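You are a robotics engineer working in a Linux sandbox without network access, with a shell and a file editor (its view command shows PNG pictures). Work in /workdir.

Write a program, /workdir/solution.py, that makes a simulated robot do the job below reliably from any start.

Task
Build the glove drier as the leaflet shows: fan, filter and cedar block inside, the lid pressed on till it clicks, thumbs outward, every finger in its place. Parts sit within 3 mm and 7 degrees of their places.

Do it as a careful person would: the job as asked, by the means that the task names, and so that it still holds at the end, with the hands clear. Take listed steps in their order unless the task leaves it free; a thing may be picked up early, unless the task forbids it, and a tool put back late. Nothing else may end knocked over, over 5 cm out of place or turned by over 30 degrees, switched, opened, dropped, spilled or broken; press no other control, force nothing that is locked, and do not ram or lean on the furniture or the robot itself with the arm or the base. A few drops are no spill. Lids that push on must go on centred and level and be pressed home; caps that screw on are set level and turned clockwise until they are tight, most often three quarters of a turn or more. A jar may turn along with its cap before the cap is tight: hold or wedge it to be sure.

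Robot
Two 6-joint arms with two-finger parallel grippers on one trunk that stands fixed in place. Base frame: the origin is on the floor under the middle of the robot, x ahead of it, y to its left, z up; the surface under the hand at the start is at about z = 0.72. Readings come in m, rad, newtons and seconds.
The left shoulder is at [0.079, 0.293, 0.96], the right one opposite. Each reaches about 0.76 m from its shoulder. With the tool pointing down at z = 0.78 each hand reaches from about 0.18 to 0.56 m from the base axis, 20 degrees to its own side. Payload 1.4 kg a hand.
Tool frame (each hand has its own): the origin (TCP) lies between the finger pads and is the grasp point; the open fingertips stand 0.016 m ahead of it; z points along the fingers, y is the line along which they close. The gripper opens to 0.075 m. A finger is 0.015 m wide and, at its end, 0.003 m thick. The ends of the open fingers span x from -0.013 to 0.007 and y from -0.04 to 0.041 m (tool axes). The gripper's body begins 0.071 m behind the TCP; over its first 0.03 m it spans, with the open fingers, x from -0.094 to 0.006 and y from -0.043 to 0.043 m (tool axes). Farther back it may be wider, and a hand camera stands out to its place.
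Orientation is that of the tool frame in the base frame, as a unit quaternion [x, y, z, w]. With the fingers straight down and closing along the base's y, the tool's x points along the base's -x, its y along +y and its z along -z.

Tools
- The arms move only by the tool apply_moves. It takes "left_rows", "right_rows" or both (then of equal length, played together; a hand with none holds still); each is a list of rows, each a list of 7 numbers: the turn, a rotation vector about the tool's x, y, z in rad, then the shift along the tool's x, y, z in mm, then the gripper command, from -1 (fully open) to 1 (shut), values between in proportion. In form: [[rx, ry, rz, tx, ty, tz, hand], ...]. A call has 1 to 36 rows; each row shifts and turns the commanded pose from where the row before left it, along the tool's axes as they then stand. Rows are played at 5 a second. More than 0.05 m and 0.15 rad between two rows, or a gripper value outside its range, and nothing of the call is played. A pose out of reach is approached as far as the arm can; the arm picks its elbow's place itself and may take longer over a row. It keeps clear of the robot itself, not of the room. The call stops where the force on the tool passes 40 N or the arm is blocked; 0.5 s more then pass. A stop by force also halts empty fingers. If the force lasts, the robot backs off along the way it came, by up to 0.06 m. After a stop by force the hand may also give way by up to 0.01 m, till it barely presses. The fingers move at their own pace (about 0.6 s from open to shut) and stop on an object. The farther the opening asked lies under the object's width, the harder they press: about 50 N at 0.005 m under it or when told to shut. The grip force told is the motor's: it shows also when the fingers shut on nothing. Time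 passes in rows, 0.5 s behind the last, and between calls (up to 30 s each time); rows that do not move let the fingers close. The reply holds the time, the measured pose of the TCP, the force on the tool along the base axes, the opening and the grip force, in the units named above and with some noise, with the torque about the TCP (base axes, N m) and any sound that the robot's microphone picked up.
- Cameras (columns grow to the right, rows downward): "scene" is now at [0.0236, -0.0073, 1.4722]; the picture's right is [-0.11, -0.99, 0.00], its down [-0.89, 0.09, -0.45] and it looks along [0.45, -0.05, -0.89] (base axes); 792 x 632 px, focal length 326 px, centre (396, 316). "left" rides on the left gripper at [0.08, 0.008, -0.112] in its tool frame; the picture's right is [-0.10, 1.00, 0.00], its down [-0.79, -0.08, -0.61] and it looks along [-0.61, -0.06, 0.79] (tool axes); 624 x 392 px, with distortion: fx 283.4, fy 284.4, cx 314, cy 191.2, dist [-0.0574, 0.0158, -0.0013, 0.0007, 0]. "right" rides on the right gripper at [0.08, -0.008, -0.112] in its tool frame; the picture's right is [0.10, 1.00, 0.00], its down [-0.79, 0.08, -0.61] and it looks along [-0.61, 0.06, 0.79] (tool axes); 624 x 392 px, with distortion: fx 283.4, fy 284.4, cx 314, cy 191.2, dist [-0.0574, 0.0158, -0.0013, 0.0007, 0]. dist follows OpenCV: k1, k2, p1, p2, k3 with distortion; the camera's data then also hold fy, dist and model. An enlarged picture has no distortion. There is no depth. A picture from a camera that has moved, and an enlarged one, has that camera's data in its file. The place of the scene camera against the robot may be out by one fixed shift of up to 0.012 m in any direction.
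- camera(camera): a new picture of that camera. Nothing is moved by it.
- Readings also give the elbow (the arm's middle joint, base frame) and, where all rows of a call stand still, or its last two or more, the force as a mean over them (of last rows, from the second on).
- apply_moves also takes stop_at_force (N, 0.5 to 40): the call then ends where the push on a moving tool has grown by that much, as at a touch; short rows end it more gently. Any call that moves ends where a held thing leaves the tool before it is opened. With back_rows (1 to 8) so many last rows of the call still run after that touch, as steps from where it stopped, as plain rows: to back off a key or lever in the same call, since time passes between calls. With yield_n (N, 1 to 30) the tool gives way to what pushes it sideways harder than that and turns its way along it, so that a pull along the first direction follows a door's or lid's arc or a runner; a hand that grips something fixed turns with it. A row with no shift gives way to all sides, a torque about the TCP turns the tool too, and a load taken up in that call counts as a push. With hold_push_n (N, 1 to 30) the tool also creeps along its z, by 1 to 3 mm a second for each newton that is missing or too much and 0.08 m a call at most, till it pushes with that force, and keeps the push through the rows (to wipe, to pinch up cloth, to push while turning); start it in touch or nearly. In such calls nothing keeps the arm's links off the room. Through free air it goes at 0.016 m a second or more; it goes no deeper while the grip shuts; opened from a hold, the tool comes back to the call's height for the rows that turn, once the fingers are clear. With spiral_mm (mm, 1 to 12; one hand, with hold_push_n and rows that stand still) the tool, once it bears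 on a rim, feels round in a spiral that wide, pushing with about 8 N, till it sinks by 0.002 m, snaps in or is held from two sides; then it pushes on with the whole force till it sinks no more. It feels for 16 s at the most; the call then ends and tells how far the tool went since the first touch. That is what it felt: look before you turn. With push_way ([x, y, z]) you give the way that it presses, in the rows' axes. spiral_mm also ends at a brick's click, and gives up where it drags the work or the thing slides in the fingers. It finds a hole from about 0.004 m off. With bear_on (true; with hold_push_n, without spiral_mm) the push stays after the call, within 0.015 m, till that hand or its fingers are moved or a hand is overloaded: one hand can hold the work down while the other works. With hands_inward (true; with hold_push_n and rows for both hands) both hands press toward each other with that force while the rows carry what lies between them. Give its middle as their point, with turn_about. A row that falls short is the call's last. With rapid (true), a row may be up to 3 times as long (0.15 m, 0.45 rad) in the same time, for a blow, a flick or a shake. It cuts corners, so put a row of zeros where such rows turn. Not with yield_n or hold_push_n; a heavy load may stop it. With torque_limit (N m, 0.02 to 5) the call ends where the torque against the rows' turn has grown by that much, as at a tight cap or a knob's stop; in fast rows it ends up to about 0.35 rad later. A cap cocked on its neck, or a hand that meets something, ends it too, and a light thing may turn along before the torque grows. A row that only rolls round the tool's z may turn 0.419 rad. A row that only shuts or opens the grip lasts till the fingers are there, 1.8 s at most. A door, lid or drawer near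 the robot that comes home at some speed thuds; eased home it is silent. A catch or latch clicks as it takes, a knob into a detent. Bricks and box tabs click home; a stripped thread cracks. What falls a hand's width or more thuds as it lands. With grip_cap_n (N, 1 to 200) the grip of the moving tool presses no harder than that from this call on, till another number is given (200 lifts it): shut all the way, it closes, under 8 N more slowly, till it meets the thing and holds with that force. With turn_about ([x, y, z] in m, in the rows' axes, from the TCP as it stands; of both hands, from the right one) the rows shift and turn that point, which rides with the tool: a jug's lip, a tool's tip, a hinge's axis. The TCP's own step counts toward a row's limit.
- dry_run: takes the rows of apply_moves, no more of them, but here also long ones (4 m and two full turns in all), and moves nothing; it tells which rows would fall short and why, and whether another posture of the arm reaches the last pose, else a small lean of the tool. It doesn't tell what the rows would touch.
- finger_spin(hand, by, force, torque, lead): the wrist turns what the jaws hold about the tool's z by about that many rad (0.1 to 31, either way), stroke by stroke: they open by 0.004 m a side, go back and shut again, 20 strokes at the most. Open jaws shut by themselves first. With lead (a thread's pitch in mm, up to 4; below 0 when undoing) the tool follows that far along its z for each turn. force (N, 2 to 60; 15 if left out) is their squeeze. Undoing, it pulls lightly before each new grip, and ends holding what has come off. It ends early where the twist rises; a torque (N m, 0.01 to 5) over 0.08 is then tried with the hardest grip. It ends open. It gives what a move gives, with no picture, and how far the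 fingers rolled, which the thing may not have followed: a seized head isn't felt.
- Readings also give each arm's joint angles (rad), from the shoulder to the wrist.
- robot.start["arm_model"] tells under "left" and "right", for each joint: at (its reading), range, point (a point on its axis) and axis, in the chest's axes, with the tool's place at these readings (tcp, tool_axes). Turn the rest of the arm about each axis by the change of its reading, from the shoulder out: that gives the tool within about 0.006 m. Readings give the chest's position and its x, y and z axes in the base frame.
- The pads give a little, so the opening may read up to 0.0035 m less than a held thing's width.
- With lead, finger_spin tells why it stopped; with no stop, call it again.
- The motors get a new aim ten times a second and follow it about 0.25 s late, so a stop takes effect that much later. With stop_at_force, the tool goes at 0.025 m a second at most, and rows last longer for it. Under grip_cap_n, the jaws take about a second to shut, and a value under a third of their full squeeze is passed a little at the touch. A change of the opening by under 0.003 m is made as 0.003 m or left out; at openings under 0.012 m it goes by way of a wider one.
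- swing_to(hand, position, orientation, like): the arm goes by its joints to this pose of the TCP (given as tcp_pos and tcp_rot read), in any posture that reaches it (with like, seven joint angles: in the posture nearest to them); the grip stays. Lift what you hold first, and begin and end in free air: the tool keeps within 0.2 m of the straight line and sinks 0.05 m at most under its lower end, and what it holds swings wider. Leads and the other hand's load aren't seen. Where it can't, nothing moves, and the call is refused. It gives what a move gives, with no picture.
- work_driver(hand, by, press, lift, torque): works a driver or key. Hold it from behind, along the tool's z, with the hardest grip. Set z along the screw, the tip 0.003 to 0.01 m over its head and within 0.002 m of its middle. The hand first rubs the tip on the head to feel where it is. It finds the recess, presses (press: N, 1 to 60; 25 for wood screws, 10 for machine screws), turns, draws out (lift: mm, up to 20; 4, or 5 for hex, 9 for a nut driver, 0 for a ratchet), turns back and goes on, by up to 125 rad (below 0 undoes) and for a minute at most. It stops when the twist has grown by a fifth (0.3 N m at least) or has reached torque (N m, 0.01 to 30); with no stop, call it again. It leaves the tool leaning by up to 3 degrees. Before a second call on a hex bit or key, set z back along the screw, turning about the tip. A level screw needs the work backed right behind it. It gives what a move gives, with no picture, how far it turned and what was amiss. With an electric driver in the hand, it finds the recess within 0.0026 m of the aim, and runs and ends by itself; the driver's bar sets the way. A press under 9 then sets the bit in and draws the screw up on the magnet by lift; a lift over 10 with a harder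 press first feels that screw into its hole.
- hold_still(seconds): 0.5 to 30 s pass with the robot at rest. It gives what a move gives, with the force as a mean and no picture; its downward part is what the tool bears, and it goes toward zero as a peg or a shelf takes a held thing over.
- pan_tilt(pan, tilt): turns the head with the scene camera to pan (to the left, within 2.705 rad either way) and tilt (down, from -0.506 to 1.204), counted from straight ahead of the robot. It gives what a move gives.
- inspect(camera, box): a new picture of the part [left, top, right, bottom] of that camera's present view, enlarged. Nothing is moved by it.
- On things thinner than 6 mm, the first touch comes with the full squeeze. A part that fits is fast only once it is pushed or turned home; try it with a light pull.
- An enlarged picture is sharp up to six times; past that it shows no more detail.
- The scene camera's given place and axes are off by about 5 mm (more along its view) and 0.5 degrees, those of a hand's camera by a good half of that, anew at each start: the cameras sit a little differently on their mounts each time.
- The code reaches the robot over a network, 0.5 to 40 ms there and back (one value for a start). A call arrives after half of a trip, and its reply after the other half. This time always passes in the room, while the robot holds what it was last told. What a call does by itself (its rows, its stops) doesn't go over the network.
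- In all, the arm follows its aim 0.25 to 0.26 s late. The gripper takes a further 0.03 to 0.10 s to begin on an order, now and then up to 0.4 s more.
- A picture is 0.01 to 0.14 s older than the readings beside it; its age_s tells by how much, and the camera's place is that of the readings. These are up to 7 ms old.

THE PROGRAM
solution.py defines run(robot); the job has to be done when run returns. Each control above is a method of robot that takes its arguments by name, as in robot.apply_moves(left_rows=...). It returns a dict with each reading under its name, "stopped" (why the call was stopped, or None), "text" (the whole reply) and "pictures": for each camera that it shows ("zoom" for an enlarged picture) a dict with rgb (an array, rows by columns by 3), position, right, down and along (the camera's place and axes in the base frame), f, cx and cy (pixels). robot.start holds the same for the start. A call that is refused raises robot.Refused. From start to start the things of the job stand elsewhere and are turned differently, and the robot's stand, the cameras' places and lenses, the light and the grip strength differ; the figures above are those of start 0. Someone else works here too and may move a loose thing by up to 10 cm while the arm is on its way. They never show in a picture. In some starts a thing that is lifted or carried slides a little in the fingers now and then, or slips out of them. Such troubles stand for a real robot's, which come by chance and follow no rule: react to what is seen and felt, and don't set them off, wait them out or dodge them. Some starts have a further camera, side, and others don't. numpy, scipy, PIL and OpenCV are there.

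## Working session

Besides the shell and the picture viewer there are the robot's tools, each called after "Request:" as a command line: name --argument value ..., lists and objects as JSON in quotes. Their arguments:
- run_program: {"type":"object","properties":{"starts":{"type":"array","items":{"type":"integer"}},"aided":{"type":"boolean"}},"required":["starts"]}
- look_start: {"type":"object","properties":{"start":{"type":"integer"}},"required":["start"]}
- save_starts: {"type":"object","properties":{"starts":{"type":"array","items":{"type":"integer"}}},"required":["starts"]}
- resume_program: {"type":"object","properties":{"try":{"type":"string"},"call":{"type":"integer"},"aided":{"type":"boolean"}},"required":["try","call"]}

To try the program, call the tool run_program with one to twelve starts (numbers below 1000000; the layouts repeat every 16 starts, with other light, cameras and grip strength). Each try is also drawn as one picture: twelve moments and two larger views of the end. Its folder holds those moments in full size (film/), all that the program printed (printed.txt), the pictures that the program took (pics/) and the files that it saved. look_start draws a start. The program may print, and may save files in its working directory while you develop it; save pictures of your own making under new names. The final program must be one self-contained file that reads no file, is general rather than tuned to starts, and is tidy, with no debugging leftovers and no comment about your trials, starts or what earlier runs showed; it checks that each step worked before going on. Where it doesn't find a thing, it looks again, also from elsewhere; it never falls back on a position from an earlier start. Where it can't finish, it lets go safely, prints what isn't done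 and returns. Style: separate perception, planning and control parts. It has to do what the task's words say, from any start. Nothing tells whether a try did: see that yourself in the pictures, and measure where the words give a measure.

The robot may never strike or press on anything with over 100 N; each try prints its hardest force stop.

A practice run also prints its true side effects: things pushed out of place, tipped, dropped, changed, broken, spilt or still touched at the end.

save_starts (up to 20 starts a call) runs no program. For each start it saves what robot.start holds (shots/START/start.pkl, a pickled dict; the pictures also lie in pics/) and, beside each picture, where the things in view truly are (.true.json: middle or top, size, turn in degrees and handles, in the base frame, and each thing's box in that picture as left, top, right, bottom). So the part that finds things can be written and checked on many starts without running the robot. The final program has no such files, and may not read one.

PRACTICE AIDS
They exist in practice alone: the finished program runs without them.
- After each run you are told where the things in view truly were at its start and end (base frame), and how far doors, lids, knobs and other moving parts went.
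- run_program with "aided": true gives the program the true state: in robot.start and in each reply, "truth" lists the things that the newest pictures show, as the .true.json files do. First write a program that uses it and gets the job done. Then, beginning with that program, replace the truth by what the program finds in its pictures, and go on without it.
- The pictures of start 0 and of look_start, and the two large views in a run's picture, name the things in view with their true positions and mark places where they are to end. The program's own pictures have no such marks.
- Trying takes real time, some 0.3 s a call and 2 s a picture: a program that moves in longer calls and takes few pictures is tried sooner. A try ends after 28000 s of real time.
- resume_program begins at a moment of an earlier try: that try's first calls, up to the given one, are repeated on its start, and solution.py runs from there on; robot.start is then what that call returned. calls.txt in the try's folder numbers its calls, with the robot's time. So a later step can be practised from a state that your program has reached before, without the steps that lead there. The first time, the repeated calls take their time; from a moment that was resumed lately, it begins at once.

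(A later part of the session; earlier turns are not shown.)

```bash
cd /workdir; cat src/f_*.py 
```

```text
# ======================================================================================
# Planning: grasps, regrasps and paths
# ======================================================================================

def hand_points():
    """Points over the fingers and the gripper's body, which finger each rides on, and the berth each needs."""
    points, rides = [np.r_[GRIPPER.skin(15 * MM), CAMERA_MOUNT.skin(12 * MM)]], [0]
    for side, finger in zip((1, -1), FINGERS):
        fine, coarse = finger.skin(3 * MM), finger.skin(8 * MM)
        points.append(np.r_[fine[fine[:, 2] > -15 * MM], coarse[coarse[:, 2] <= -15 * MM]])
        rides.append(side)
    rides, points = np.repeat(rides, [len(p) for p in points]), np.vstack(points)
    return points, rides, .5 * MM + .055 * (15 * MM - points[:, 2])


HAND_POINTS, HAND_RIDES, HAND_BERTH = hand_points()
LIMB_BALLS = [(1, np.linspace((0, 0, .16), (0, 0, UPPER_ARM), 3), .06),
              (2, np.linspace((0, 0, .03), (FOREARM[0], 0, FOREARM[1]), 7), .055),
              (3, np.linspace((0, 0, 0), (0, 0, -WRIST), 3), .05)]


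class Obstacles:
    """Bodies to keep clear of, as a flat list of solids."""

    def __init__(self, bodies):
        self.planes, corners = [], []
        for body in bodies:
            T = body.T
            for solid in body.shape.bulk:
                self.planes.append(solid.planes @ inv(T))
                corners.append(carry(T, solid.corners))
        self.low, self.high = np.array([c.min(0) for c in corners]), np.array([c.max(0) for c in corners])

    def gaps(self, points, berth, enough):
        """The room that points of shape (poses, n, 3) have beyond their berth, for each pose, up to `enough`."""
        berth = np.broadcast_to(berth, points.shape[:2]).ravel()
        flat, gaps = points.reshape(-1, 3), np.full(len(berth), enough)
        low, high = flat - (berth + enough)[:, None], flat + (berth + enough)[:, None]
        for k in np.flatnonzero(((self.low < high.max(0)) & (self.high > low.min(0))).all(1)):
            near = np.flatnonzero(low[:, 2] < self.high[k, 2])
            near = near[((low[near] < self.high[k]) & (high[near] > self.low[k])).all(1)]
            depth = (flat[near] @ self.planes[k][:, :3].T + self.planes[k][:, 3]).max(1)
            gaps[near] = np.minimum(gaps[near], depth - berth[near])
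        return gaps.reshape(points.shape[:2]).min(1)

    def arm_gaps(self, arm, q, opening, enough, load=None):
        """The room left round an arm, and the points of its `load` in the tool's axes, at postures (n, 6)."""
        def placed(T, points):
            return points @ T[:, :3, :3].transpose(0, 2, 1) + T[:, None, :3, 3]

        frames = arm.model.frames(q)
        sets = [(frames[link], balls, radius) for link, balls, radius in LIMB_BALLS]
        sets.append((frames[6], HAND_POINTS + np.outer(HAND_RIDES, Y) * opening / 2, HAND_BERTH))
        if load is not None:
            sets.append((frames[6], load, 0.))
        return np.min([self.gaps(placed(T, points), berth, enough) for T, points, berth in sets], 0)


def backed_off(tool, way, distance):
    """Tool poses moved back along the fingers (way 0) or straight up (way 1)."""
    T = tool.copy()
    T[..., :3, 3] += (Z if way else -tool[..., :3, 2]) * distance
    return T


def likeness(tools, other):
    """1 for poses that are the same as another, falling to 0 at about 40 mm or 30 degrees from it."""
    return np.maximum(1 - norm(tools[..., :3, 3] - other[:3, 3]) / .04 - norm(norm(tools[..., :3, :3] - other[:3, :3])) / .8, 0)


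def near_trunk(arm, q):
    """Whether, at any of these postures, the robot may refuse to bring its hand so close to itself."""
    return q[:, 2].max() > 2.3 or Obstacles([Frame(shape=TRUNK)]).arm_gaps(arm, q, OPEN, .1).min() < 40 * MM


class Visit:
    """How an arm holds a part at one place, and how it comes and goes there with open fingers."""

    STAND_OFF = 45 * MM

    def __init__(self, arm, symmetry, grasp, opening, way):
        self.arm, self.symmetry, self.grasp, self.opening, self.way = arm, symmetry, grasp, opening, way
        self.allowed = False


class Station:
    """A pose at which a part is taken up or set down, with a cost for each arm, symmetry and grasp.

    The costs start from the postures alone; `examine` adds what the obstacles have to say.
    """

    def __init__(self, planner, T, rise, push=0., toll=0.):
        self.kind, self.grasps, self.arms, self.obstacles = planner.kind, planner.grasps, planner.arms, planner.obstacles
        self.T, self.rise, self.visits = T, rise, {}
        self.tools = (T @ self.kind.symmetries)[:, None] @ np.array([grasp.T for grasp in self.grasps])
        self.itself = Obstacles([Frame(T, None, self.kind.shape)])
        lean = np.arccos(np.clip(-self.tools[..., 2, 2], -1, 1))
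        lever = norm((self.tools[..., :3, 3] - self.tools[..., :3, :3] @ (.044, 0, .22) - T[:3, 3])[..., :2])
        cost = (lean / (50 * DEG)) ** 2 + (lever / .1) ** 2 * push / 28 + toll
        cost = cost + np.array([grasp.cost for grasp in self.grasps]) / 2
        self.costs = np.array([cost + self._posture_costs(arm, 1 if push else .5) for arm in self.arms])
        self.best = self.costs.min(1)

    def _posture_costs(self, arm, care):
        """Postures near a joint's end cost more; so do a stretched or folded elbow and poses that have failed."""
        q = np.array([arm.model.readings(backed_off(self.tools, 1, height)) for height in (0, self.rise)])
        room, stretch = joint_room(q).min(0), np.maximum(1.5 - q[..., 2].min(0), 0)
        cost = 2 * (np.maximum(.3 - room, 0) / .25) ** 2 + care * (stretch / .4) ** 2 + 2 * np.maximum(q[0, ..., 2] - 2.3, 0)
        cost = cost + 1.5 * sum(likeness(self.tools, failed) for failed in arm.failures)
        return np.where(room > .05, cost, np.inf)

    def examine(self, a, g):
        """The visit for this arm and grasp; None if looking at it has changed its cost."""
        s = self.costs[a, :, g].argmin()
        if (a, s, g) not in self.visits:
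            self.costs[a, s, g] += self._find_visit(a, s, g)
        elif self._allowed(self.visits[a, s, g], self.tools[s, g]):
            return self.visits[a, s, g]
        else:
            self.costs[a, s, g] = np.inf
            self.costs[a] += .5 * likeness(self.tools, self.tools[s, g])
        self.best[a] = self.costs[a].min(0)
        return None

    def _find_visit(self, a, s, g):
        """Choose the way in and the opening of the fingers; gives the cost of the room and the view that they leave."""
        arm, grasp, tool = self.arms[a], self.grasps[g], self.tools[s, g]
        ample, least = 6 * MM, np.inf
        lifted = arm.model.readings(np.array([backed_off(tool, 1, self.rise * k) for k in (0, .5, 1)]))
        spare = self.obstacles.arm_gaps(arm, lifted, grasp.width, ample).min()
        for way, play in itertools.product((0, 1), (9 * MM, 5 * MM, 2.5 * MM)) if spare > 0 else ():
            handicap, opening = .15 * way + (9 * MM - play) * 60, min(grasp.width + 2 * play, OPEN)
            if handicap >= least:
                continue
            q = arm.model.readings(np.array([backed_off(tool, way, Visit.STAND_OFF * k) for k in (0, .2, .45, .7, 1)]))
            if joint_room(q).min() > .03 and self.itself.arm_gaps(arm, q, opening, ample).min() > -1 * MM:
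                gap = min(spare, self.obstacles.arm_gaps(arm, q, opening, ample).min())
                cost = handicap + 2 * (1 - gap / ample) ** 2 + self._blindness(arm, backed_off(tool, way, 28 * MM))
                if gap > 0 and cost < least:
                    least, self.visits[a, s, g] = cost, Visit(arm, self.kind.symmetries[s], grasp, opening, way)
        return least

    def _blindness(self, arm, tool):
        """A cost for other things hiding the part from the hand's camera, and for that looking too flat or too steeply."""
        eye, shape = tool @ arm.eye.local, self.kind.shape
        targets = carry(self.T, shape.centre + box(1, 1, 1) * (shape.high - shape.low) * .35)
        rays = np.linspace(eye[:3, 3], targets, 30, axis=1)[:, 2:-2]
        hidden = (self.obstacles.gaps(rays, 0., MM) < 0).mean()
        slant = angle_between(eye[:3, 2], -Z) / DEG
        return 5 * hidden ** 3 + (max(slant - 50, 0) / 25) ** 2 + (max(32 - slant, 0) / 30) ** 2 * self.kind.round

    def _allowed(self, visit, tool):
        """Ask the robot, once, whether it will come this close to its own body."""
        if not visit.allowed:
            arm, poses = visit.arm, [tool, backed_off(tool, visit.way, visit.STAND_OFF), backed_off(tool, 1, self.rise)]
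            visit.allowed = all(arm.allows(nudged(arm, q, -6 * MM * X)[None])
                                for q in arm.model.readings(np.array(poses)) if near_trunk(arm, q[None]))
        return visit.allowed


REGRASP_TOLL = 3.


def cheapest_route(start, goal, between, stopovers):
    """The cost and the first leg (visit at the start, next station, visit there) of the best way to the goal."""
    stations = [start, goal] + between
    while True:
        best = np.array([station.best.ravel() for station in stations])
        out, home = (best[0] + best[2:]).min(1), (best[2:] + best[1]).min(1)
        if stopovers == 0:
            route = [0, 1]
        elif stopovers == 1:
            route = [0, 2 + (out + home).argmin(), 1]
        else:
            first, last = np.argsort(out)[:40], np.argsort(home)[:40]
            total = out[first, None] + (best[2 + first, None] + best[2 + last]).min(2) + home[last]
            i, j = np.unravel_index(total.argmin(), total.shape)
            route = [0, 2 + first[i], 2 + last[j], 1]
        cost, visits = REGRASP_TOLL * stopovers, []
        for i, j in zip(route, route[1:]):
            k = (best[i] + best[j]).argmin()
            cost += best[i, k] + best[j, k]
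            if cost == np.inf:
                return cost, None
            visits += [stations[n].examine(*np.unravel_index(k, start.best.shape)) for n in (i, j)]
        if all(visits):
            return cost, (visits[0], stations[route[1]], visits[1])


def free_spots(world, part, count=5):
    """Places on the mat, well apart, with the most room round them."""
    spots = carry(world.mat.T, grid((.16, .02), (.38, .02), 0, 0, 0, 0)[:, :3] + (-.06, 0, 0))
    spots = spots[np.abs(carry(inv(world.mat.T), spots)[:, 0] + .06) < .17 - part.shape.reach]
    spots = spots[spots[:, 0] > .28]
    things = [body for body in world.in_the_way(but=part) if body not in (world.mat, world.table)]
    room = Obstacles(things).gaps(spots[:, None] + np.outer([8, 50, 150], Z) * MM, 0., .12)
    fittings = np.vstack([s.corners for s in world.mat.shape.solids[2:]])
    room = np.minimum(room, norm(spots[:, None] - carry(world.mat.T, fittings)).min(1) + 15 * MM)
    room -= np.abs(spots[:, 0] - .33) * .1
    chosen = []
    while len(chosen) < count and room.max() > min(part.shape.reach, 30 * MM):
        chosen.append(spots[room.argmax()])
        room[norm(spots - chosen[-1]) < .09] = 0
    return chosen


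class Planner:
    """Ways to move one part with some arms and grasps.

    A leg is (the visit that takes it up, the pose on the mat where it is set down or None for its seat, the visit there).
    """

    def __init__(self, world, part, arms, grasps):
        self.world, self.part, self.kind, self.arms, self.grasps = world, part, part.kind, arms, grasps
        self.obstacles = Obstacles(world.in_the_way(but=part))

    def _stopovers(self):
        """Poses on the mat at which the part may be set down to be taken up another way."""
        kind, stations = self.kind, []
        for spot, up in itertools.product(free_spots(self.world, self.part), kind.ups):
            upright = up[2] == 1
            for yaw in np.arange(0, 2 * np.pi / (len(kind.symmetries) if upright else 1), 30 * DEG):
                T = kind.resting(up, yaw, spot)
                skin = carry(moved(T, 3 * MM * Z), kind.shape.skin(5 * MM))
                if self.obstacles.gaps(skin[None], np.minimum(8 * MM, skin[:, 2] - spot[2] - MM), MM)[0] > 0:
                    stations.append(Station(self, T, 20 * MM, toll=0 if upright else 1))
        return stations

    def _goal(self, seat):
        return Station(self, seat.T, self.kind.sinks + 15 * MM, self.kind.push)

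    def transfer(self, seat):
        """The cost of getting the part into a seat, and the first leg of that."""
        start, goal = Station(self, self.part.T, 25 * MM), self._goal(seat)
        cost, leg = cheapest_route(start, goal, [], 0)
        if cost > REGRASP_TOLL + 3 and start.best.min() < np.inf:
            between = self._stopovers()
            for stopovers in (1, 2) if between else ():
                if cost > REGRASP_TOLL * stopovers + 3 * (stopovers + 1) ** 2 - 9:
                    cost, leg = min((cost, leg), cheapest_route(start, goal, between, stopovers), key=lambda r: r[0])
        return cost, leg and (leg[0], None if leg[1] is goal else leg[1].T, leg[2])

    def aside(self):
        """The best leg to any free place on the mat."""
        start = Station(self, self.part.T, 25 * MM)
        far = [station for station in self._stopovers() if norm(station.T[:3, 3] - self.part.middle) > .12]
        far = sorted(far, key=lambda station: (station.best + start.best).min())[:8]
        _, leg = min([(np.inf, None)] + [cheapest_route(start, station, [], 0) for station in far], key=lambda r: r[0])
        return leg and (leg[0], leg[1].T, leg[2])

    def release(self, seat=None):
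        """The rest of a leg for a part that is held: into the seat if that can be, else onto the mat."""
        for stations in ([self._goal(seat)] if seat else [], None):
            on_mat = stations is None
            stations = self._stopovers() if on_mat else stations
            while stations:
                station = min(stations, key=lambda s: s.best.min())
                if station.best.min() > (20 if on_mat else 6):
                    break
                visit = station.examine(0, 0)
                if visit:
                    return station.T if on_mat else None, visit
        raise Trouble(f"there is nowhere to put the {self.part.name} as it is held")


def plan_view(world, arms, spot, beside):
    """An arm and a posture from which its camera sees a spot well, from another side than the points `beside` do."""
    ways = np.array([rot(Z * bearing) @ rot(Y * slant) @ Z for bearing in np.arange(0, 360, 20) * DEG
                     for slant in np.array([8, 22, 36, 50]) * DEG])
    eyes = np.array([pose(aligning(Z, -way) @ rot(Z * roll) @ rot(-X * 14 * DEG), spot + way * distance) for way in ways
                     for distance in (.24, .3) for roll in np.arange(0, 360, 30) * DEG])
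    ways = unit(eyes[:, :3, 3] - spot)
    parallax = np.arccos(np.clip((ways @ unit(beside - spot).T).max(1), -1, 1))
    obstacles, choices = Obstacles(world.in_the_way()), []
    for arm in arms:
        postures = arm.model.readings(eyes @ inv(arm.eye.local))
        room = joint_room(postures)
        costs = np.maximum(40 * DEG - parallax, 0) * 3 + (1 - ways[:, 2]) + np.maximum(.3 - room, 0) * 2
        choices += [(costs[k], arm, postures[k], eyes[k, :3, 3]) for k in np.flatnonzero(room > .06)]
    for _, arm, q, eye in sorted(choices, key=lambda choice: choice[0]):
        targets = spot + box(.02, .02, (.01, .01))
        distances, _, _ = cast_rays(eye, unit(targets - eye), [body for body in world.bodies() if body.shape.reach > .1])
        if (distances > norm(targets - eye)).all() and arm.model.pose(q)[2, 3] > world.mat.T[2, 3] + .11:
            if obstacles.arm_gaps(arm, q[None], OPEN, .03)[0] > .02 and (not near_trunk(arm, q[None]) or arm.allows(q[None])):
                return arm, q
    raise Trouble("no hand can look there")


def nudged(arm, q, by):
    """A posture near q that moves the tool by about that much, keeping its attitude as far as it can."""
    goal, weight = moved(tool_pose(q, arm.side), by), np.r_[1, 1, 1, .08, .08, .08]
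    for _ in range(8):
        T = tool_pose(q, arm.side)
        miss = np.r_[goal[:3, 3] - T[:3, 3], rotvec(goal[:3, :3] @ T[:3, :3].T)] * weight
        J = jacobian(q, arm.side) * weight[:, None]
        q = q + np.linalg.solve(J.T @ J + .002 * np.eye(6), J.T @ miss)
        q = np.clip(q, JOINT_RANGE[:, 0] + [.1, .1, .6, .1, .3, .1], JOINT_RANGE[:, 1] - [.1, .1, .2, .1, .3, .1])
    return q


def timed(arm, corners, speed=1.):
    """One posture for each row along a chain of postures, with a soft start and stop."""
    dense = np.vstack([np.linspace(a, b, 12, endpoint=False) for a, b in zip(corners, corners[1:])] + [corners[-1]])
    tools = tool_pose(dense, arm.side)
    swing = norm(np.diff(tools[:, :3, :3], axis=0).reshape(-1, 9)) / np.sqrt(2)
    effort = np.max([np.abs(np.diff(dense, axis=0)).max(1) / .11, norm(np.diff(tools[:, :3, 3], axis=0)) / .035,
                     swing / .11], 0)
    clock = np.r_[0, np.cumsum(effort / speed + 1e-9)]
    ticks = np.linspace(0, clock[-1], int(clock[-1]) + 2)
    rows = np.array([np.interp(ticks, clock, joint) for joint in dense.T]).T
    rows = np.vstack([rows[:1], rows, rows[-1:], rows[-1:]])
    return (rows[:-2] + rows[1:-1] + rows[2:]) / 3


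def plan_path(arm, goal, obstacles, opening, load=None):
    """Postures, one for each row, that take the arm to the goal posture well clear of everything."""
    start, ample = arm.q, 22 * MM
    ends = arm.model.pose(np.array([start, goal]))[:, :3, 3]
    end_gaps = obstacles.arm_gaps(arm, np.array([start, goal]), opening, ample, load)

    def chains():
        yield [start, goal]
        for rise, inward in itertools.product((.0, .03, .06, .1, .15, .2), (0, .07)):
            top = max(ends[:, 2].min() + rise, min(ends[:, 2].max(), ends[:, 2].min() + .08) + rise / 2)
            yield [start] + [nudged(arm, q, (-inward * (p[0] > .3), 0, max(top - p[2], rise / 3)))
                             for q, p in zip((start, goal), ends)] + [goal]
        random = np.random.default_rng(0)
        for _ in range(60):
            yield [start] + [nudged(arm, q, random.normal((0, 0, .08), .06))
                             for q in (start, (start + goal) / 2, goal)] + [goal]

    least, best = np.inf, None
    for tries, chain in enumerate(chains()):
        path = timed(arm, chain)
        dense = np.linspace(np.vstack([start, path[:-1]]), path, 2, endpoint=False, axis=1).reshape(-1, 6)
        away = norm(arm.model.pose(dense)[:, None, :3, 3] - ends)
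        wanted = np.minimum((end_gaps - 2 * MM + .25 * away).min(1), ample)
        gaps = obstacles.arm_gaps(arm, dense, opening, ample, load)
        lack = (wanted - gaps).max() if (gaps > np.minimum(wanted, 2 * MM)).all() else np.inf
        if lack < least and (not near_trunk(arm, path) or arm.allows(path[::-len(path) // 30][::-1])):
            least, best = lack, path
        if least < (1 if tries < 13 else 8) * MM:
            break
    if best is None:
        raise Trouble(f"no clear way for the {arm.name} arm")
    return best
```

```bash
cd /workdir; cat src/g_*.py; cut -c1-170 runs/026_start2/log.txt | head -120; cat runs/026_start1/log.txt | cut -c1-200
```

```text
# ======================================================================================
# Control: an arm with soft joints
# ======================================================================================

class Arm:
    """One arm: its readings, its commanded posture and the frames that ride on its tool.

    Each joint is a spring toward the commanded angle and comes to rest short of it by its friction,
    so the command is kept ahead by that much, and by what it takes to exert a wanted force.
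    """

    STIFFNESS = np.array([78, 78, 82, 11, 11, 11.])
    FRICTION = np.array([6, 5, 9, 10.5, 9, 10]) * 1e-3
    FRICTION_PER_NM = np.array([0, 2.6, 1, 5, 5, 0]) * 1e-3
    SHOULDER = 1

    def __init__(self, robot, name):
        self.robot, self.name, self.side = robot, name, SIDES[name]
        self.q = self._posture(robot.start)
        self.aim, self.bias, self.roughness = self.q, np.zeros(6), np.ones(6)
        self.model = Calibration(self.side, self.q)
        self.tool = Frame()
        self.eye = Frame(inv(tool_pose(self.q, self.side)) @ View.mount(robot.start["pictures"][name]), self.tool)
        self.fingers = [Frame(None, self.tool, shape, "finger") for shape in FINGERS]
        self.body = Frame(None, self.tool, GRIPPER, "gripper")
        self.limbs = [Frame(None, None, shape) for shape in LIMBS.values()] + [Frame(None, self.tool, CAMERA_MOUNT)]
        self.opening, self.held, self.heard, self.failures = OPEN, None, "", []
        self._take(robot.start)

    @property
    def rest(self):
        """A posture beside the trunk that leaves the whole table in the scene camera's view."""
        return np.array([.3 * self.side, -.1, 1.6, 1.45, np.pi / 2, .3 * self.side])

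    def hand(self):
        return self.fingers + [self.body]

    def load(self):
        """Points over what the hand holds, in the tool's axes."""
        return self.held and carry(self.held.local, self.held.shape.skin(7 * MM))

    def grasp(self):
        """How the hand now holds its part."""
        return Grasp(inv(self.held.local), self.width + MM, 0.)

    def _as_told(self, q):
        """Joint angles in this program's sense from the robot's, or the other way round."""
        return q * [-1, 1, 1, 1, -1, -1] + [0, 0, 0, 0, np.pi, 0] if self.side > 0 else q

    def _posture(self, reply):
        """The joint angles, sharpened by the finer reading of the tool's pose."""
        q = self._as_told(np.delete(np.array(reply[self.name + "_joint angles"], float), 2))
        T, R = tool_pose(q, self.side), Rotation.from_quat(reply[self.name + "_tcp_rot"]).as_matrix()
        miss = np.r_[reply[self.name + "_tcp_pos"] - T[:3, 3], rotvec(R @ T[:3, :3].T)]
        weight = np.r_[[6.] * 3, [.6] * 3]
        J = jacobian(q, self.side) * weight[:, None]
        return q + np.linalg.solve(J.T @ J + np.eye(6), J.T @ (miss * weight))

    def _take(self, reply):
        self.reply, self.q, self.width = reply, self._posture(reply), reply[self.name + "_width"]
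        self.heard += str(reply.get("heard") or "")
        self.model.advance(self.q)
        frames = self.model.frames(self.q)
        self.tool.T = frames[-1]
        for limb, link in zip(self.limbs, LIMBS):
            limb.T = frames[link]
        for side, finger in zip((1, -1), self.fingers):
            finger.local = shift(0, side * self.width / 2, 0)

    def _row(self, step=np.zeros(6)):
        return [*map(float, step[3:]), *map(float, step[:3] / MM), float(1 - 2 * self.opening / OPEN)]

    def allows(self, postures):
        """Whether the robot would let the arm go through these postures without meeting its own body."""
        poses = tool_pose(np.vstack([self.aim, postures]), self.side)
        try:
            text = self.robot.dry_run(**{self.name + "_rows": [self._row(twist(*pair)) for pair in zip(poses, poses[1:])]})["text"]
        except self.robot.Refused:
            return True
        return "would meet" not in text or (len(postures) == 1 and "another posture" in text)

    def play(self, aims, **options):
        """Command the postures, one a row."""
        rows, poses = [], tool_pose(np.vstack([self.aim, aims]), self.side)
        for A, B in zip(poses, poses[1:]):
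            step = twist(A, B)
            parts = int(max(norm(step[:3]) / .048, norm(step[3:]) / .145)) + 1
            between = [blend(A, B, k / parts) for k in range(parts + 1)]
            rows += [self._row(step) for step in map(twist, between, between[1:])]
        for first in range(0, len(rows), 36):
            self._take(self.robot.apply_moves(**{self.name + "_rows": rows[first:first + 36]}, **options))
            why = self.reply["stopped"] or ("out of reach" in self.reply["text"] and "out of reach")
            if why:
                self.take_up_command()
                raise Trouble(f"the {self.name} arm was stopped: {why}")
        self.aim = aims[-1]

    def take_up_command(self):
        """Command the present posture outright, so that the command is known again."""
        T = tool_pose(self.q, self.side)
        self.aim = self.q
        try:
            self._take(self.robot.swing_to(hand=self.name, position=T[:3, 3].tolist(),
                                           orientation=Rotation.from_matrix(T[:3, :3]).as_quat().tolist(),
                                           like=np.insert(self._as_told(self.q), 2, 0).tolist()))
        except self.robot.Refused as refusal:
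            note(f"the {self.name} arm keeps its old command: {refusal}")

    def _reachable(self, aim):
        return np.clip(aim, JOINT_RANGE[:, 0] + [0, 0, .3, 0, .1, 0] + .005, JOINT_RANGE[:, 1] - .005)

    def friction(self, q, torques=0.):
        """How far each joint's command has to lead it, while it exerts these torques."""
        load = np.abs(torques - gravity_torques(q, self.side))
        return self.roughness * (self.FRICTION + self.FRICTION_PER_NM * load)

    @property
    def lead(self):
        return self.aim - self.q - self.bias

    def follow(self, path, free=True):
        """Go along postures, one a row, leading each joint by its friction in the way that it turns."""
        steps = np.diff(np.vstack([self.q, path]), axis=0)
        lead, aims, before = self.lead, [], self.q
        for q, step, coming, friction in zip(path, steps, np.vstack([steps[1:], np.zeros(6)]), self.friction(path)):
            lead = np.clip(lead + 14 * step, -friction, friction)
            aims.append(self._reachable(q + self.bias + lead + coming * [0, 0, 0, .4, .4, .4]))
        for q in path[:-2]:
            self.model.advance(q)
        self.play(np.array(aims + aims[-1:]))
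        way = np.sign(steps[-3:].sum(0))
        slid = ((self.q - before) * way > .01) & (lead * way > .95 * friction) & free
        surprise = np.where(slid, np.clip(self.lead - way * friction, -.01, .01), 0)
        self.bias = self.bias + .15 * surprise
        self.roughness = np.clip(self.roughness + .08 * surprise * way / friction, .4, 3)

    def nudge(self, step):
        """Turn joints by a little each. The others are left slack; one that is stuck is urged on harder."""
        way = np.sign(step)
        lead = np.maximum(np.abs(step) + .85 * self.friction(self.q), self.lead * way + .002)
        self.play(self._reachable(self.q + self.bias + way * lead)[None])

    def posture_for(self, tool):
        q = self.model.readings(tool)
        if np.any(joint_room(q) < -.02):
            raise Trouble(f"the {self.name} arm can't reach")
        return q

    def travel(self, q, obstacles):
        """Go to a posture by a way that is clear."""
        self.follow(plan_path(self, q, obstacles, max(self.opening, self.width), self.load()))

    def glide(self, tool, pace=8 * MM, free=True):
        """Move the tool in a straight line, by `pace` a row."""
        step = twist(self.tool.T, tool)
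        count = int(max(norm(step[:3]), norm(step[3:]) * .15) / pace) + 2
        shares = np.sin(np.linspace(0, np.pi / 2, count + 1)[1:]) * .5 + np.linspace(0, 1, count + 1)[1:] * .5
        self.follow(self.posture_for(np.array([twisted(self.tool.T, step * share) for share in shares])), free)

    def _motions(self, point):
        """Shift of a point that rides on the tool, and the tool's turn, for each joint."""
        J = jacobian(self.q, self.side)
        J[:3] += np.cross(J[3:].T, self.tool.T[:3, :3] @ point).T
        return J

    def settle(self, tool, point, within, angle, above=0., height=1.5 * MM, tries=8):
        """Stand so that `lower` by `above` brings a point riding on the tool to where that pose would put it.

        The wrist's joints make the finer steps, so the others are moved only where they have to be.
        """
        for attempt in range(tries + 1):
            J = self._motions(point)
            slant = J[:, self.SHOULDER] / J[2, self.SHOULDER]
            miss = np.r_[carry(tool, point) - carry(self.tool.T, point), rotvec(tool[:3, :3] @ self.tool.T[:3, :3].T)]
            weigh = np.eye(6)
            weigh[:2, 2] = -slant[:2]
            weigh /= np.r_[within, within, height, angle, angle, angle][:, None]
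            miss, J = weigh @ (miss + slant * above), weigh @ J
            if max(norm(miss[:2]), *np.abs(miss[2:])) < 1 or attempt == tries:
                return attempt < tries
            stress = np.array([3, 3, 1, 1, 1, 1.])[:, None]
            for joints in ([3, 4, 5], [1, 3, 4, 5], [0, 3, 4, 5], [0, 1, 3, 4, 5], list(range(6))):
                step = np.zeros(6)
                step[joints] = np.linalg.lstsq(J[:, joints] * stress, miss * stress[:, 0], rcond=1e-3)[0]
                if np.abs(miss - J @ step).max() < .85:
                    break
            self.nudge(step * (np.abs(J * step).max(0) > .45))

    def lower(self, by, rows=3):
        """Sink by the shoulder joint alone, so that the way is exact however unevenly the joint slides."""
        step = np.zeros(6)
        step[self.SHOULDER] = -by / jacobian(self.q, self.side)[2, self.SHOULDER]
        start = self.q + self.bias + np.sign(step) * self.friction(self.q)
        self.play(self._reachable(np.linspace(start, start + step, rows + 1)[1:]))

    def rock(self, axis, point, angle):
        """Turn to and fro about an axis of the room through a point riding on the tool, keeping up what it presses with."""
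        step = np.linalg.solve(self._motions(point), np.r_[0, 0, 0, axis * angle])
        step += np.sign(step) * self.friction(self.q) * [0, 0, 0, 0, 0, 1]
        self.play(self._reachable(self.aim + np.outer([.4, .7, 1, .6, .2, -.2, -.6, -1, -.6, -.2, 0], step)))

    def back_away(self):
        """Draw the empty hand back, unless it is parked."""
        for way in (0, 1) if np.abs(self.q - self.rest).max() > .1 else ():
            tool = backed_off(self.tool.T, way, 40 * MM)
            if joint_room(self.model.readings(tool)) > 0:
                return self.glide(tool)

    def bear(self, force, at, most=.095):
        """In contact, exert as much of a force at a point of the room as a command at most so far off can bring about."""
        torques = jacobian(self.q, self.side).T @ np.r_[force, np.cross(at - self.tool.T[:3, 3], force)]
        bend = torques / self.STIFFNESS
        bend *= min(most / norm(jacobian(self.q, self.side)[:3] @ bend), 1)
        self.play(np.linspace(self.aim, self._reachable(self.q + self.bias + bend), 6)[1:])

    def push(self, way, force, rows, **options):
        """Creep along a way of the room till the tool pushes with a force, and let off again."""
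        self._take(self.robot.apply_moves(**{self.name + "_rows": [self._row()] * rows}, hold_push_n=float(force),
                                          push_way=(way @ self.tool.T[:3, :3]).tolist(), **options))
        self.take_up_command()

    def set_grip(self, opening, squeeze=200):
        """Open or shut the fingers and wait for them."""
        self.opening = opening
        self.play(np.array([self.aim] * 2), grip_cap_n=squeeze)
        for _ in range(4):
            before = self.width
            if abs(self.width - opening) < 1.5 * MM:
                break
            self.play(np.array([self.aim]))
            if abs(self.width - before) < .3 * MM:
                break

    def picture(self, points=None):
        """The hand camera's whole view, or an enlarged part of it that holds the points."""
        whole = self.robot.start["pictures"][self.name]
        view = View.of(whole, self.eye)
        box = [0, 0, *view.size] if points is None else view.box_round(points, 14, 5)
        return View.of(self.robot.inspect(camera=self.name, box=[int(v) for v in box])["pictures"]["zoom"], self.eye)
   [1] tool 14.2/5.6 ag 0.92
   [2] tool 2.9/0.2 ag 0.93
   [3] tool 2.1/0.6 ag 0.94
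   [4] tool 1.0/0.2 ag 0.88
   [5] tool 4.9/4.3 ag 0.81
   [6] tool 1.2/0.7 ag 0.87
   [7] tool 0.6/0.2 ag 0.89
   [8] tool 1.4/0.4 ag 0.79
   [9] tool 0.9/0.3 ag 0.94
  closer [525.5 58.2 761.0] medium finger -> medium finger 0.81 [525.4 58.2 761.0] tilt 0 e-t[0.4 0.2 -0.0] y-116.0 t0
   [10] tool 2.6/0.6 ag 0.92
  closer [263.1 -542.5 735.9] palm -> palm 0.62 [263.8 -543.4 734.8] tilt 90 e-t[-0.2 0.6 0.8] y-17.0 t90
== cedar block t=81 cedar block@[308.9 -335.4 741.0] right z[0.0 0.3 -1.0] y[-1.0 -0.0 -0.0]  cpu 1
   [11] tool 1.0/0.3 ag 0.81 0.90/292 d 0.6/0.3  e-t[0.1 0.0 -0.0] y118.0 t0
   [12] tool 1.0/0.1 ag 0.82 0.96/292 d 0.4/0.6  e-t[0.1 0.4 0.2] y118.0 t0
   [13] tool 0.8/0.1 ag 0.81 0.75/252 d 2.1/3.2  e-t[0.5 0.0 1.4] y118.0 t1
   [14] tool 1.8/0.6 ag 0.70 0.47/252 d 0.8/1.2 p[-3.9 -4.3 16.7] r[-2.2 1.3 -0.2] e-t[-1.1 -0.2 0.6] y-90.0 t5
   [15] tool 0.7/0.1 ag 0.77 0.54/252 d 0.9/1.3 p[1.0 1.9 14.3] r[-1.0 -0.5 -0.1] e-t[-0.6 -1.3 0.2] y-90.0 t3
   [16] tool 0.9/0.2 ag 0.78 0.73/210 d 0.7/2.1 p[0.2 -0.6 0.9] r[-1.2 -1.1 0.2] e-t[-0.6 -0.7 -0.2] y-90.0 t2
   push 5 p[-0.1 0.1 0.7] r[-0.6 -0.5 0.1] -> p[-0.0 0.7 0.8] r[-0.4 -0.4 0.1] [-3.2, -2.6, 6.6]  
   [17] tool 0.7/0.1 ag 0.85 0.86/244 d 0.9/1.4  e-t[-0.5 -0.6 0.1] y-90.0 t0
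   seated [0.6 0.2 1.4]
== filter t=127 filter@[363.1 -258.9 744.0] right z[0.1 0.0 -1.0] y[0.0 1.0 0.0]  cpu 0
   [18] tool 0.6/0.2 ag 0.91 0.91/320 d 0.2/0.1  e-t[0.2 0.2 -0.0] y-4.0 t0
   [19] tool 0.2/0.1 ag 0.86 0.88/320 d 0.2/0.2  e-t[0.2 0.3 0.1] y-4.0 t0
   [20] tool 0.8/0.2 ag 0.83 0.69/288 d 1.2/0.8  e-t[0.6 -0.1 0.3] y-4.0 t0
   [21] tool 0.8/0.2 ag 0.89 0.88/290 d 1.5/0.3 p[0.4 0.3 51.5] r[-0.5 -0.1 0.0] e-t[1.5 0.3 -2.7] y90.0 t0
   [22] tool 0.2/0.1 ag 0.89 0.73/290 d 1.0/0.3 p[2.4 0.1 45.1] r[0.8 -0.4 22.0] e-t[1.4 0.9 -1.2] y112.0 t1
   [23] tool 0.9/0.2 ag 0.86 0.88/272 d 1.2/0.3 p[1.0 0.7 28.5] r[-0.4 -0.0 0.1] e-t[2.1 -0.3 -2.8] y90.0 t0
   [24] tool 0.6/0.1 ag 0.87 0.88/270 d 1.1/0.4 p[1.7 1.3 25.4] r[-0.2 -0.2 -1.1] e-t[2.9 0.1 -3.0] y89.0 t0
   [25] tool 0.4/0.1 ag 0.86 0.87/266 d 0.4/0.2 p[1.9 -0.0 24.0] r[-0.7 -0.2 -0.9] e-t[3.1 0.1 -3.4] y89.0 t0
   push 5 p[1.6 0.2 1.5] r[-0.2 -0.3 -0.2] -> p[1.8 0.1 -3.1] r[-0.2 -0.3 -0.3] [-0.3, 0.6, 8.7]  
   [26] tool 0.4/0.1 ag 0.83 0.73/298 d 2.0/0.8  e-t[1.6 -0.1 -2.1] y90.0 t0
   seated [1.1 -1.7 0.8]
== fan t=193 fan@[212.0 258.6 741.0] left z[-0.5 0.0 -0.9] y[0.0 1.0 0.0] STOP[400.0 330.0 729.0][0.0 0.0 1.0] cpu 6
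   [27] tool 0.7/0.6 ag 0.70 0.49/320 d 0.5/0.1  e-t[-0.2 -0.8 0.1] y27.0 t0
   [28] tool 0.3/0.1 ag 0.63 0.44/320 d 0.1/0.0  e-t[-0.2 -0.9 0.1] y27.0 t0
!! t=208 fan: the fan isn't seen where it was
   [29] tool 1.0/0.2 ag 0.82
  closer [211.8 258.2 741.1] fan -> fan 0.74 [211.8 258.6 741.1] tilt 0 e-t[-0.2 -0.4 0.1] y27.0 t0
== fan t=218 fan@[211.8 258.6 741.1] left z[-0.5 0.0 -0.9] y[0.0 1.0 0.0] STOP[400.0 330.0 729.0][0.0 0.0 1.0] cpu 6
   [30] tool 1.4/0.3 ag 0.63 0.43/320 d 0.9/0.0  e-t[0.5 0.2 -0.0] y27.0 t0
!! t=228 fan: the fan isn't seen where it was
   [31] tool 1.8/0.4 ag 0.92
  closer [211.8 258.6 741.1] fan ->
   [32] tool 1.0/0.3 ag 0.87
  closer [190.4 -560.1 735.0] None ->
   [33] tool 1.6/0.1 ag 0.81
  closer [190.3 -410.1 735.0] None ->
   [34] tool 0.9/0.2 ag 0.83
  closer [189.9 399.9 735.0] None ->
   [35] tool 0.5/0.2 ag 0.86
  closer [190.2 -230.1 735.0] None ->
   [36] tool 1.3/0.3 ag 0.89
  closer [190.1 129.9 735.0] None ->
   [37] tool 0.3/0.1 ag 0.88
  closer [160.1 -50.1 735.0] None ->
   [38] tool 0.6/0.3 ag 0.88
  closer [190.1 39.9 735.0] None ->
   [39] tool 1.5/0.1 ag 0.89
  closer [340.0 340.0 735.0] None -> fan 0.80 [211.7 258.3 741.1] tilt 0 e-t[-0.3 -0.7 0.1] y27.0 t0
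== fan t=302 fan@[211.7 258.3 741.1] left z[-0.4 0.0 -0.9] y[0.0 1.0 0.0] STOP[280.0 149.9 729.0][0.0 0.0 1.0] cpu 6
   [40] tool 0.9/0.1 ag 0.65 0.40/320 d 0.6/0.0  e-t[0.2 -0.4 0.0] y27.0 t0
!! t=314 fan: the fan isn't seen where it was
END t=314 real 331 cpu 57 {'pan_tilt': (1, 1), 'cameras': (1, 1), 'apply_moves': (96, 194), 'inspects': (56, 28), 'inspectl': (26, 11), 'inspectr': (50, 20), 'dry_run': (
!! t=5 giving up: the mat's edges aren't where its felt is
!! t=5 not done: cedar block, filter, fan, lid, left wrist tube, right wrist tube, left palm, right palm, left thumb, left little finger, left ring finger, left index finger, left middle finger, right
END t=5 real 7 cpu 1 {'pan_tilt': (1, 1), 'cameras': (1, 1), 'apply_moves': (2, 2), 'inspects': (6, 3)}
```

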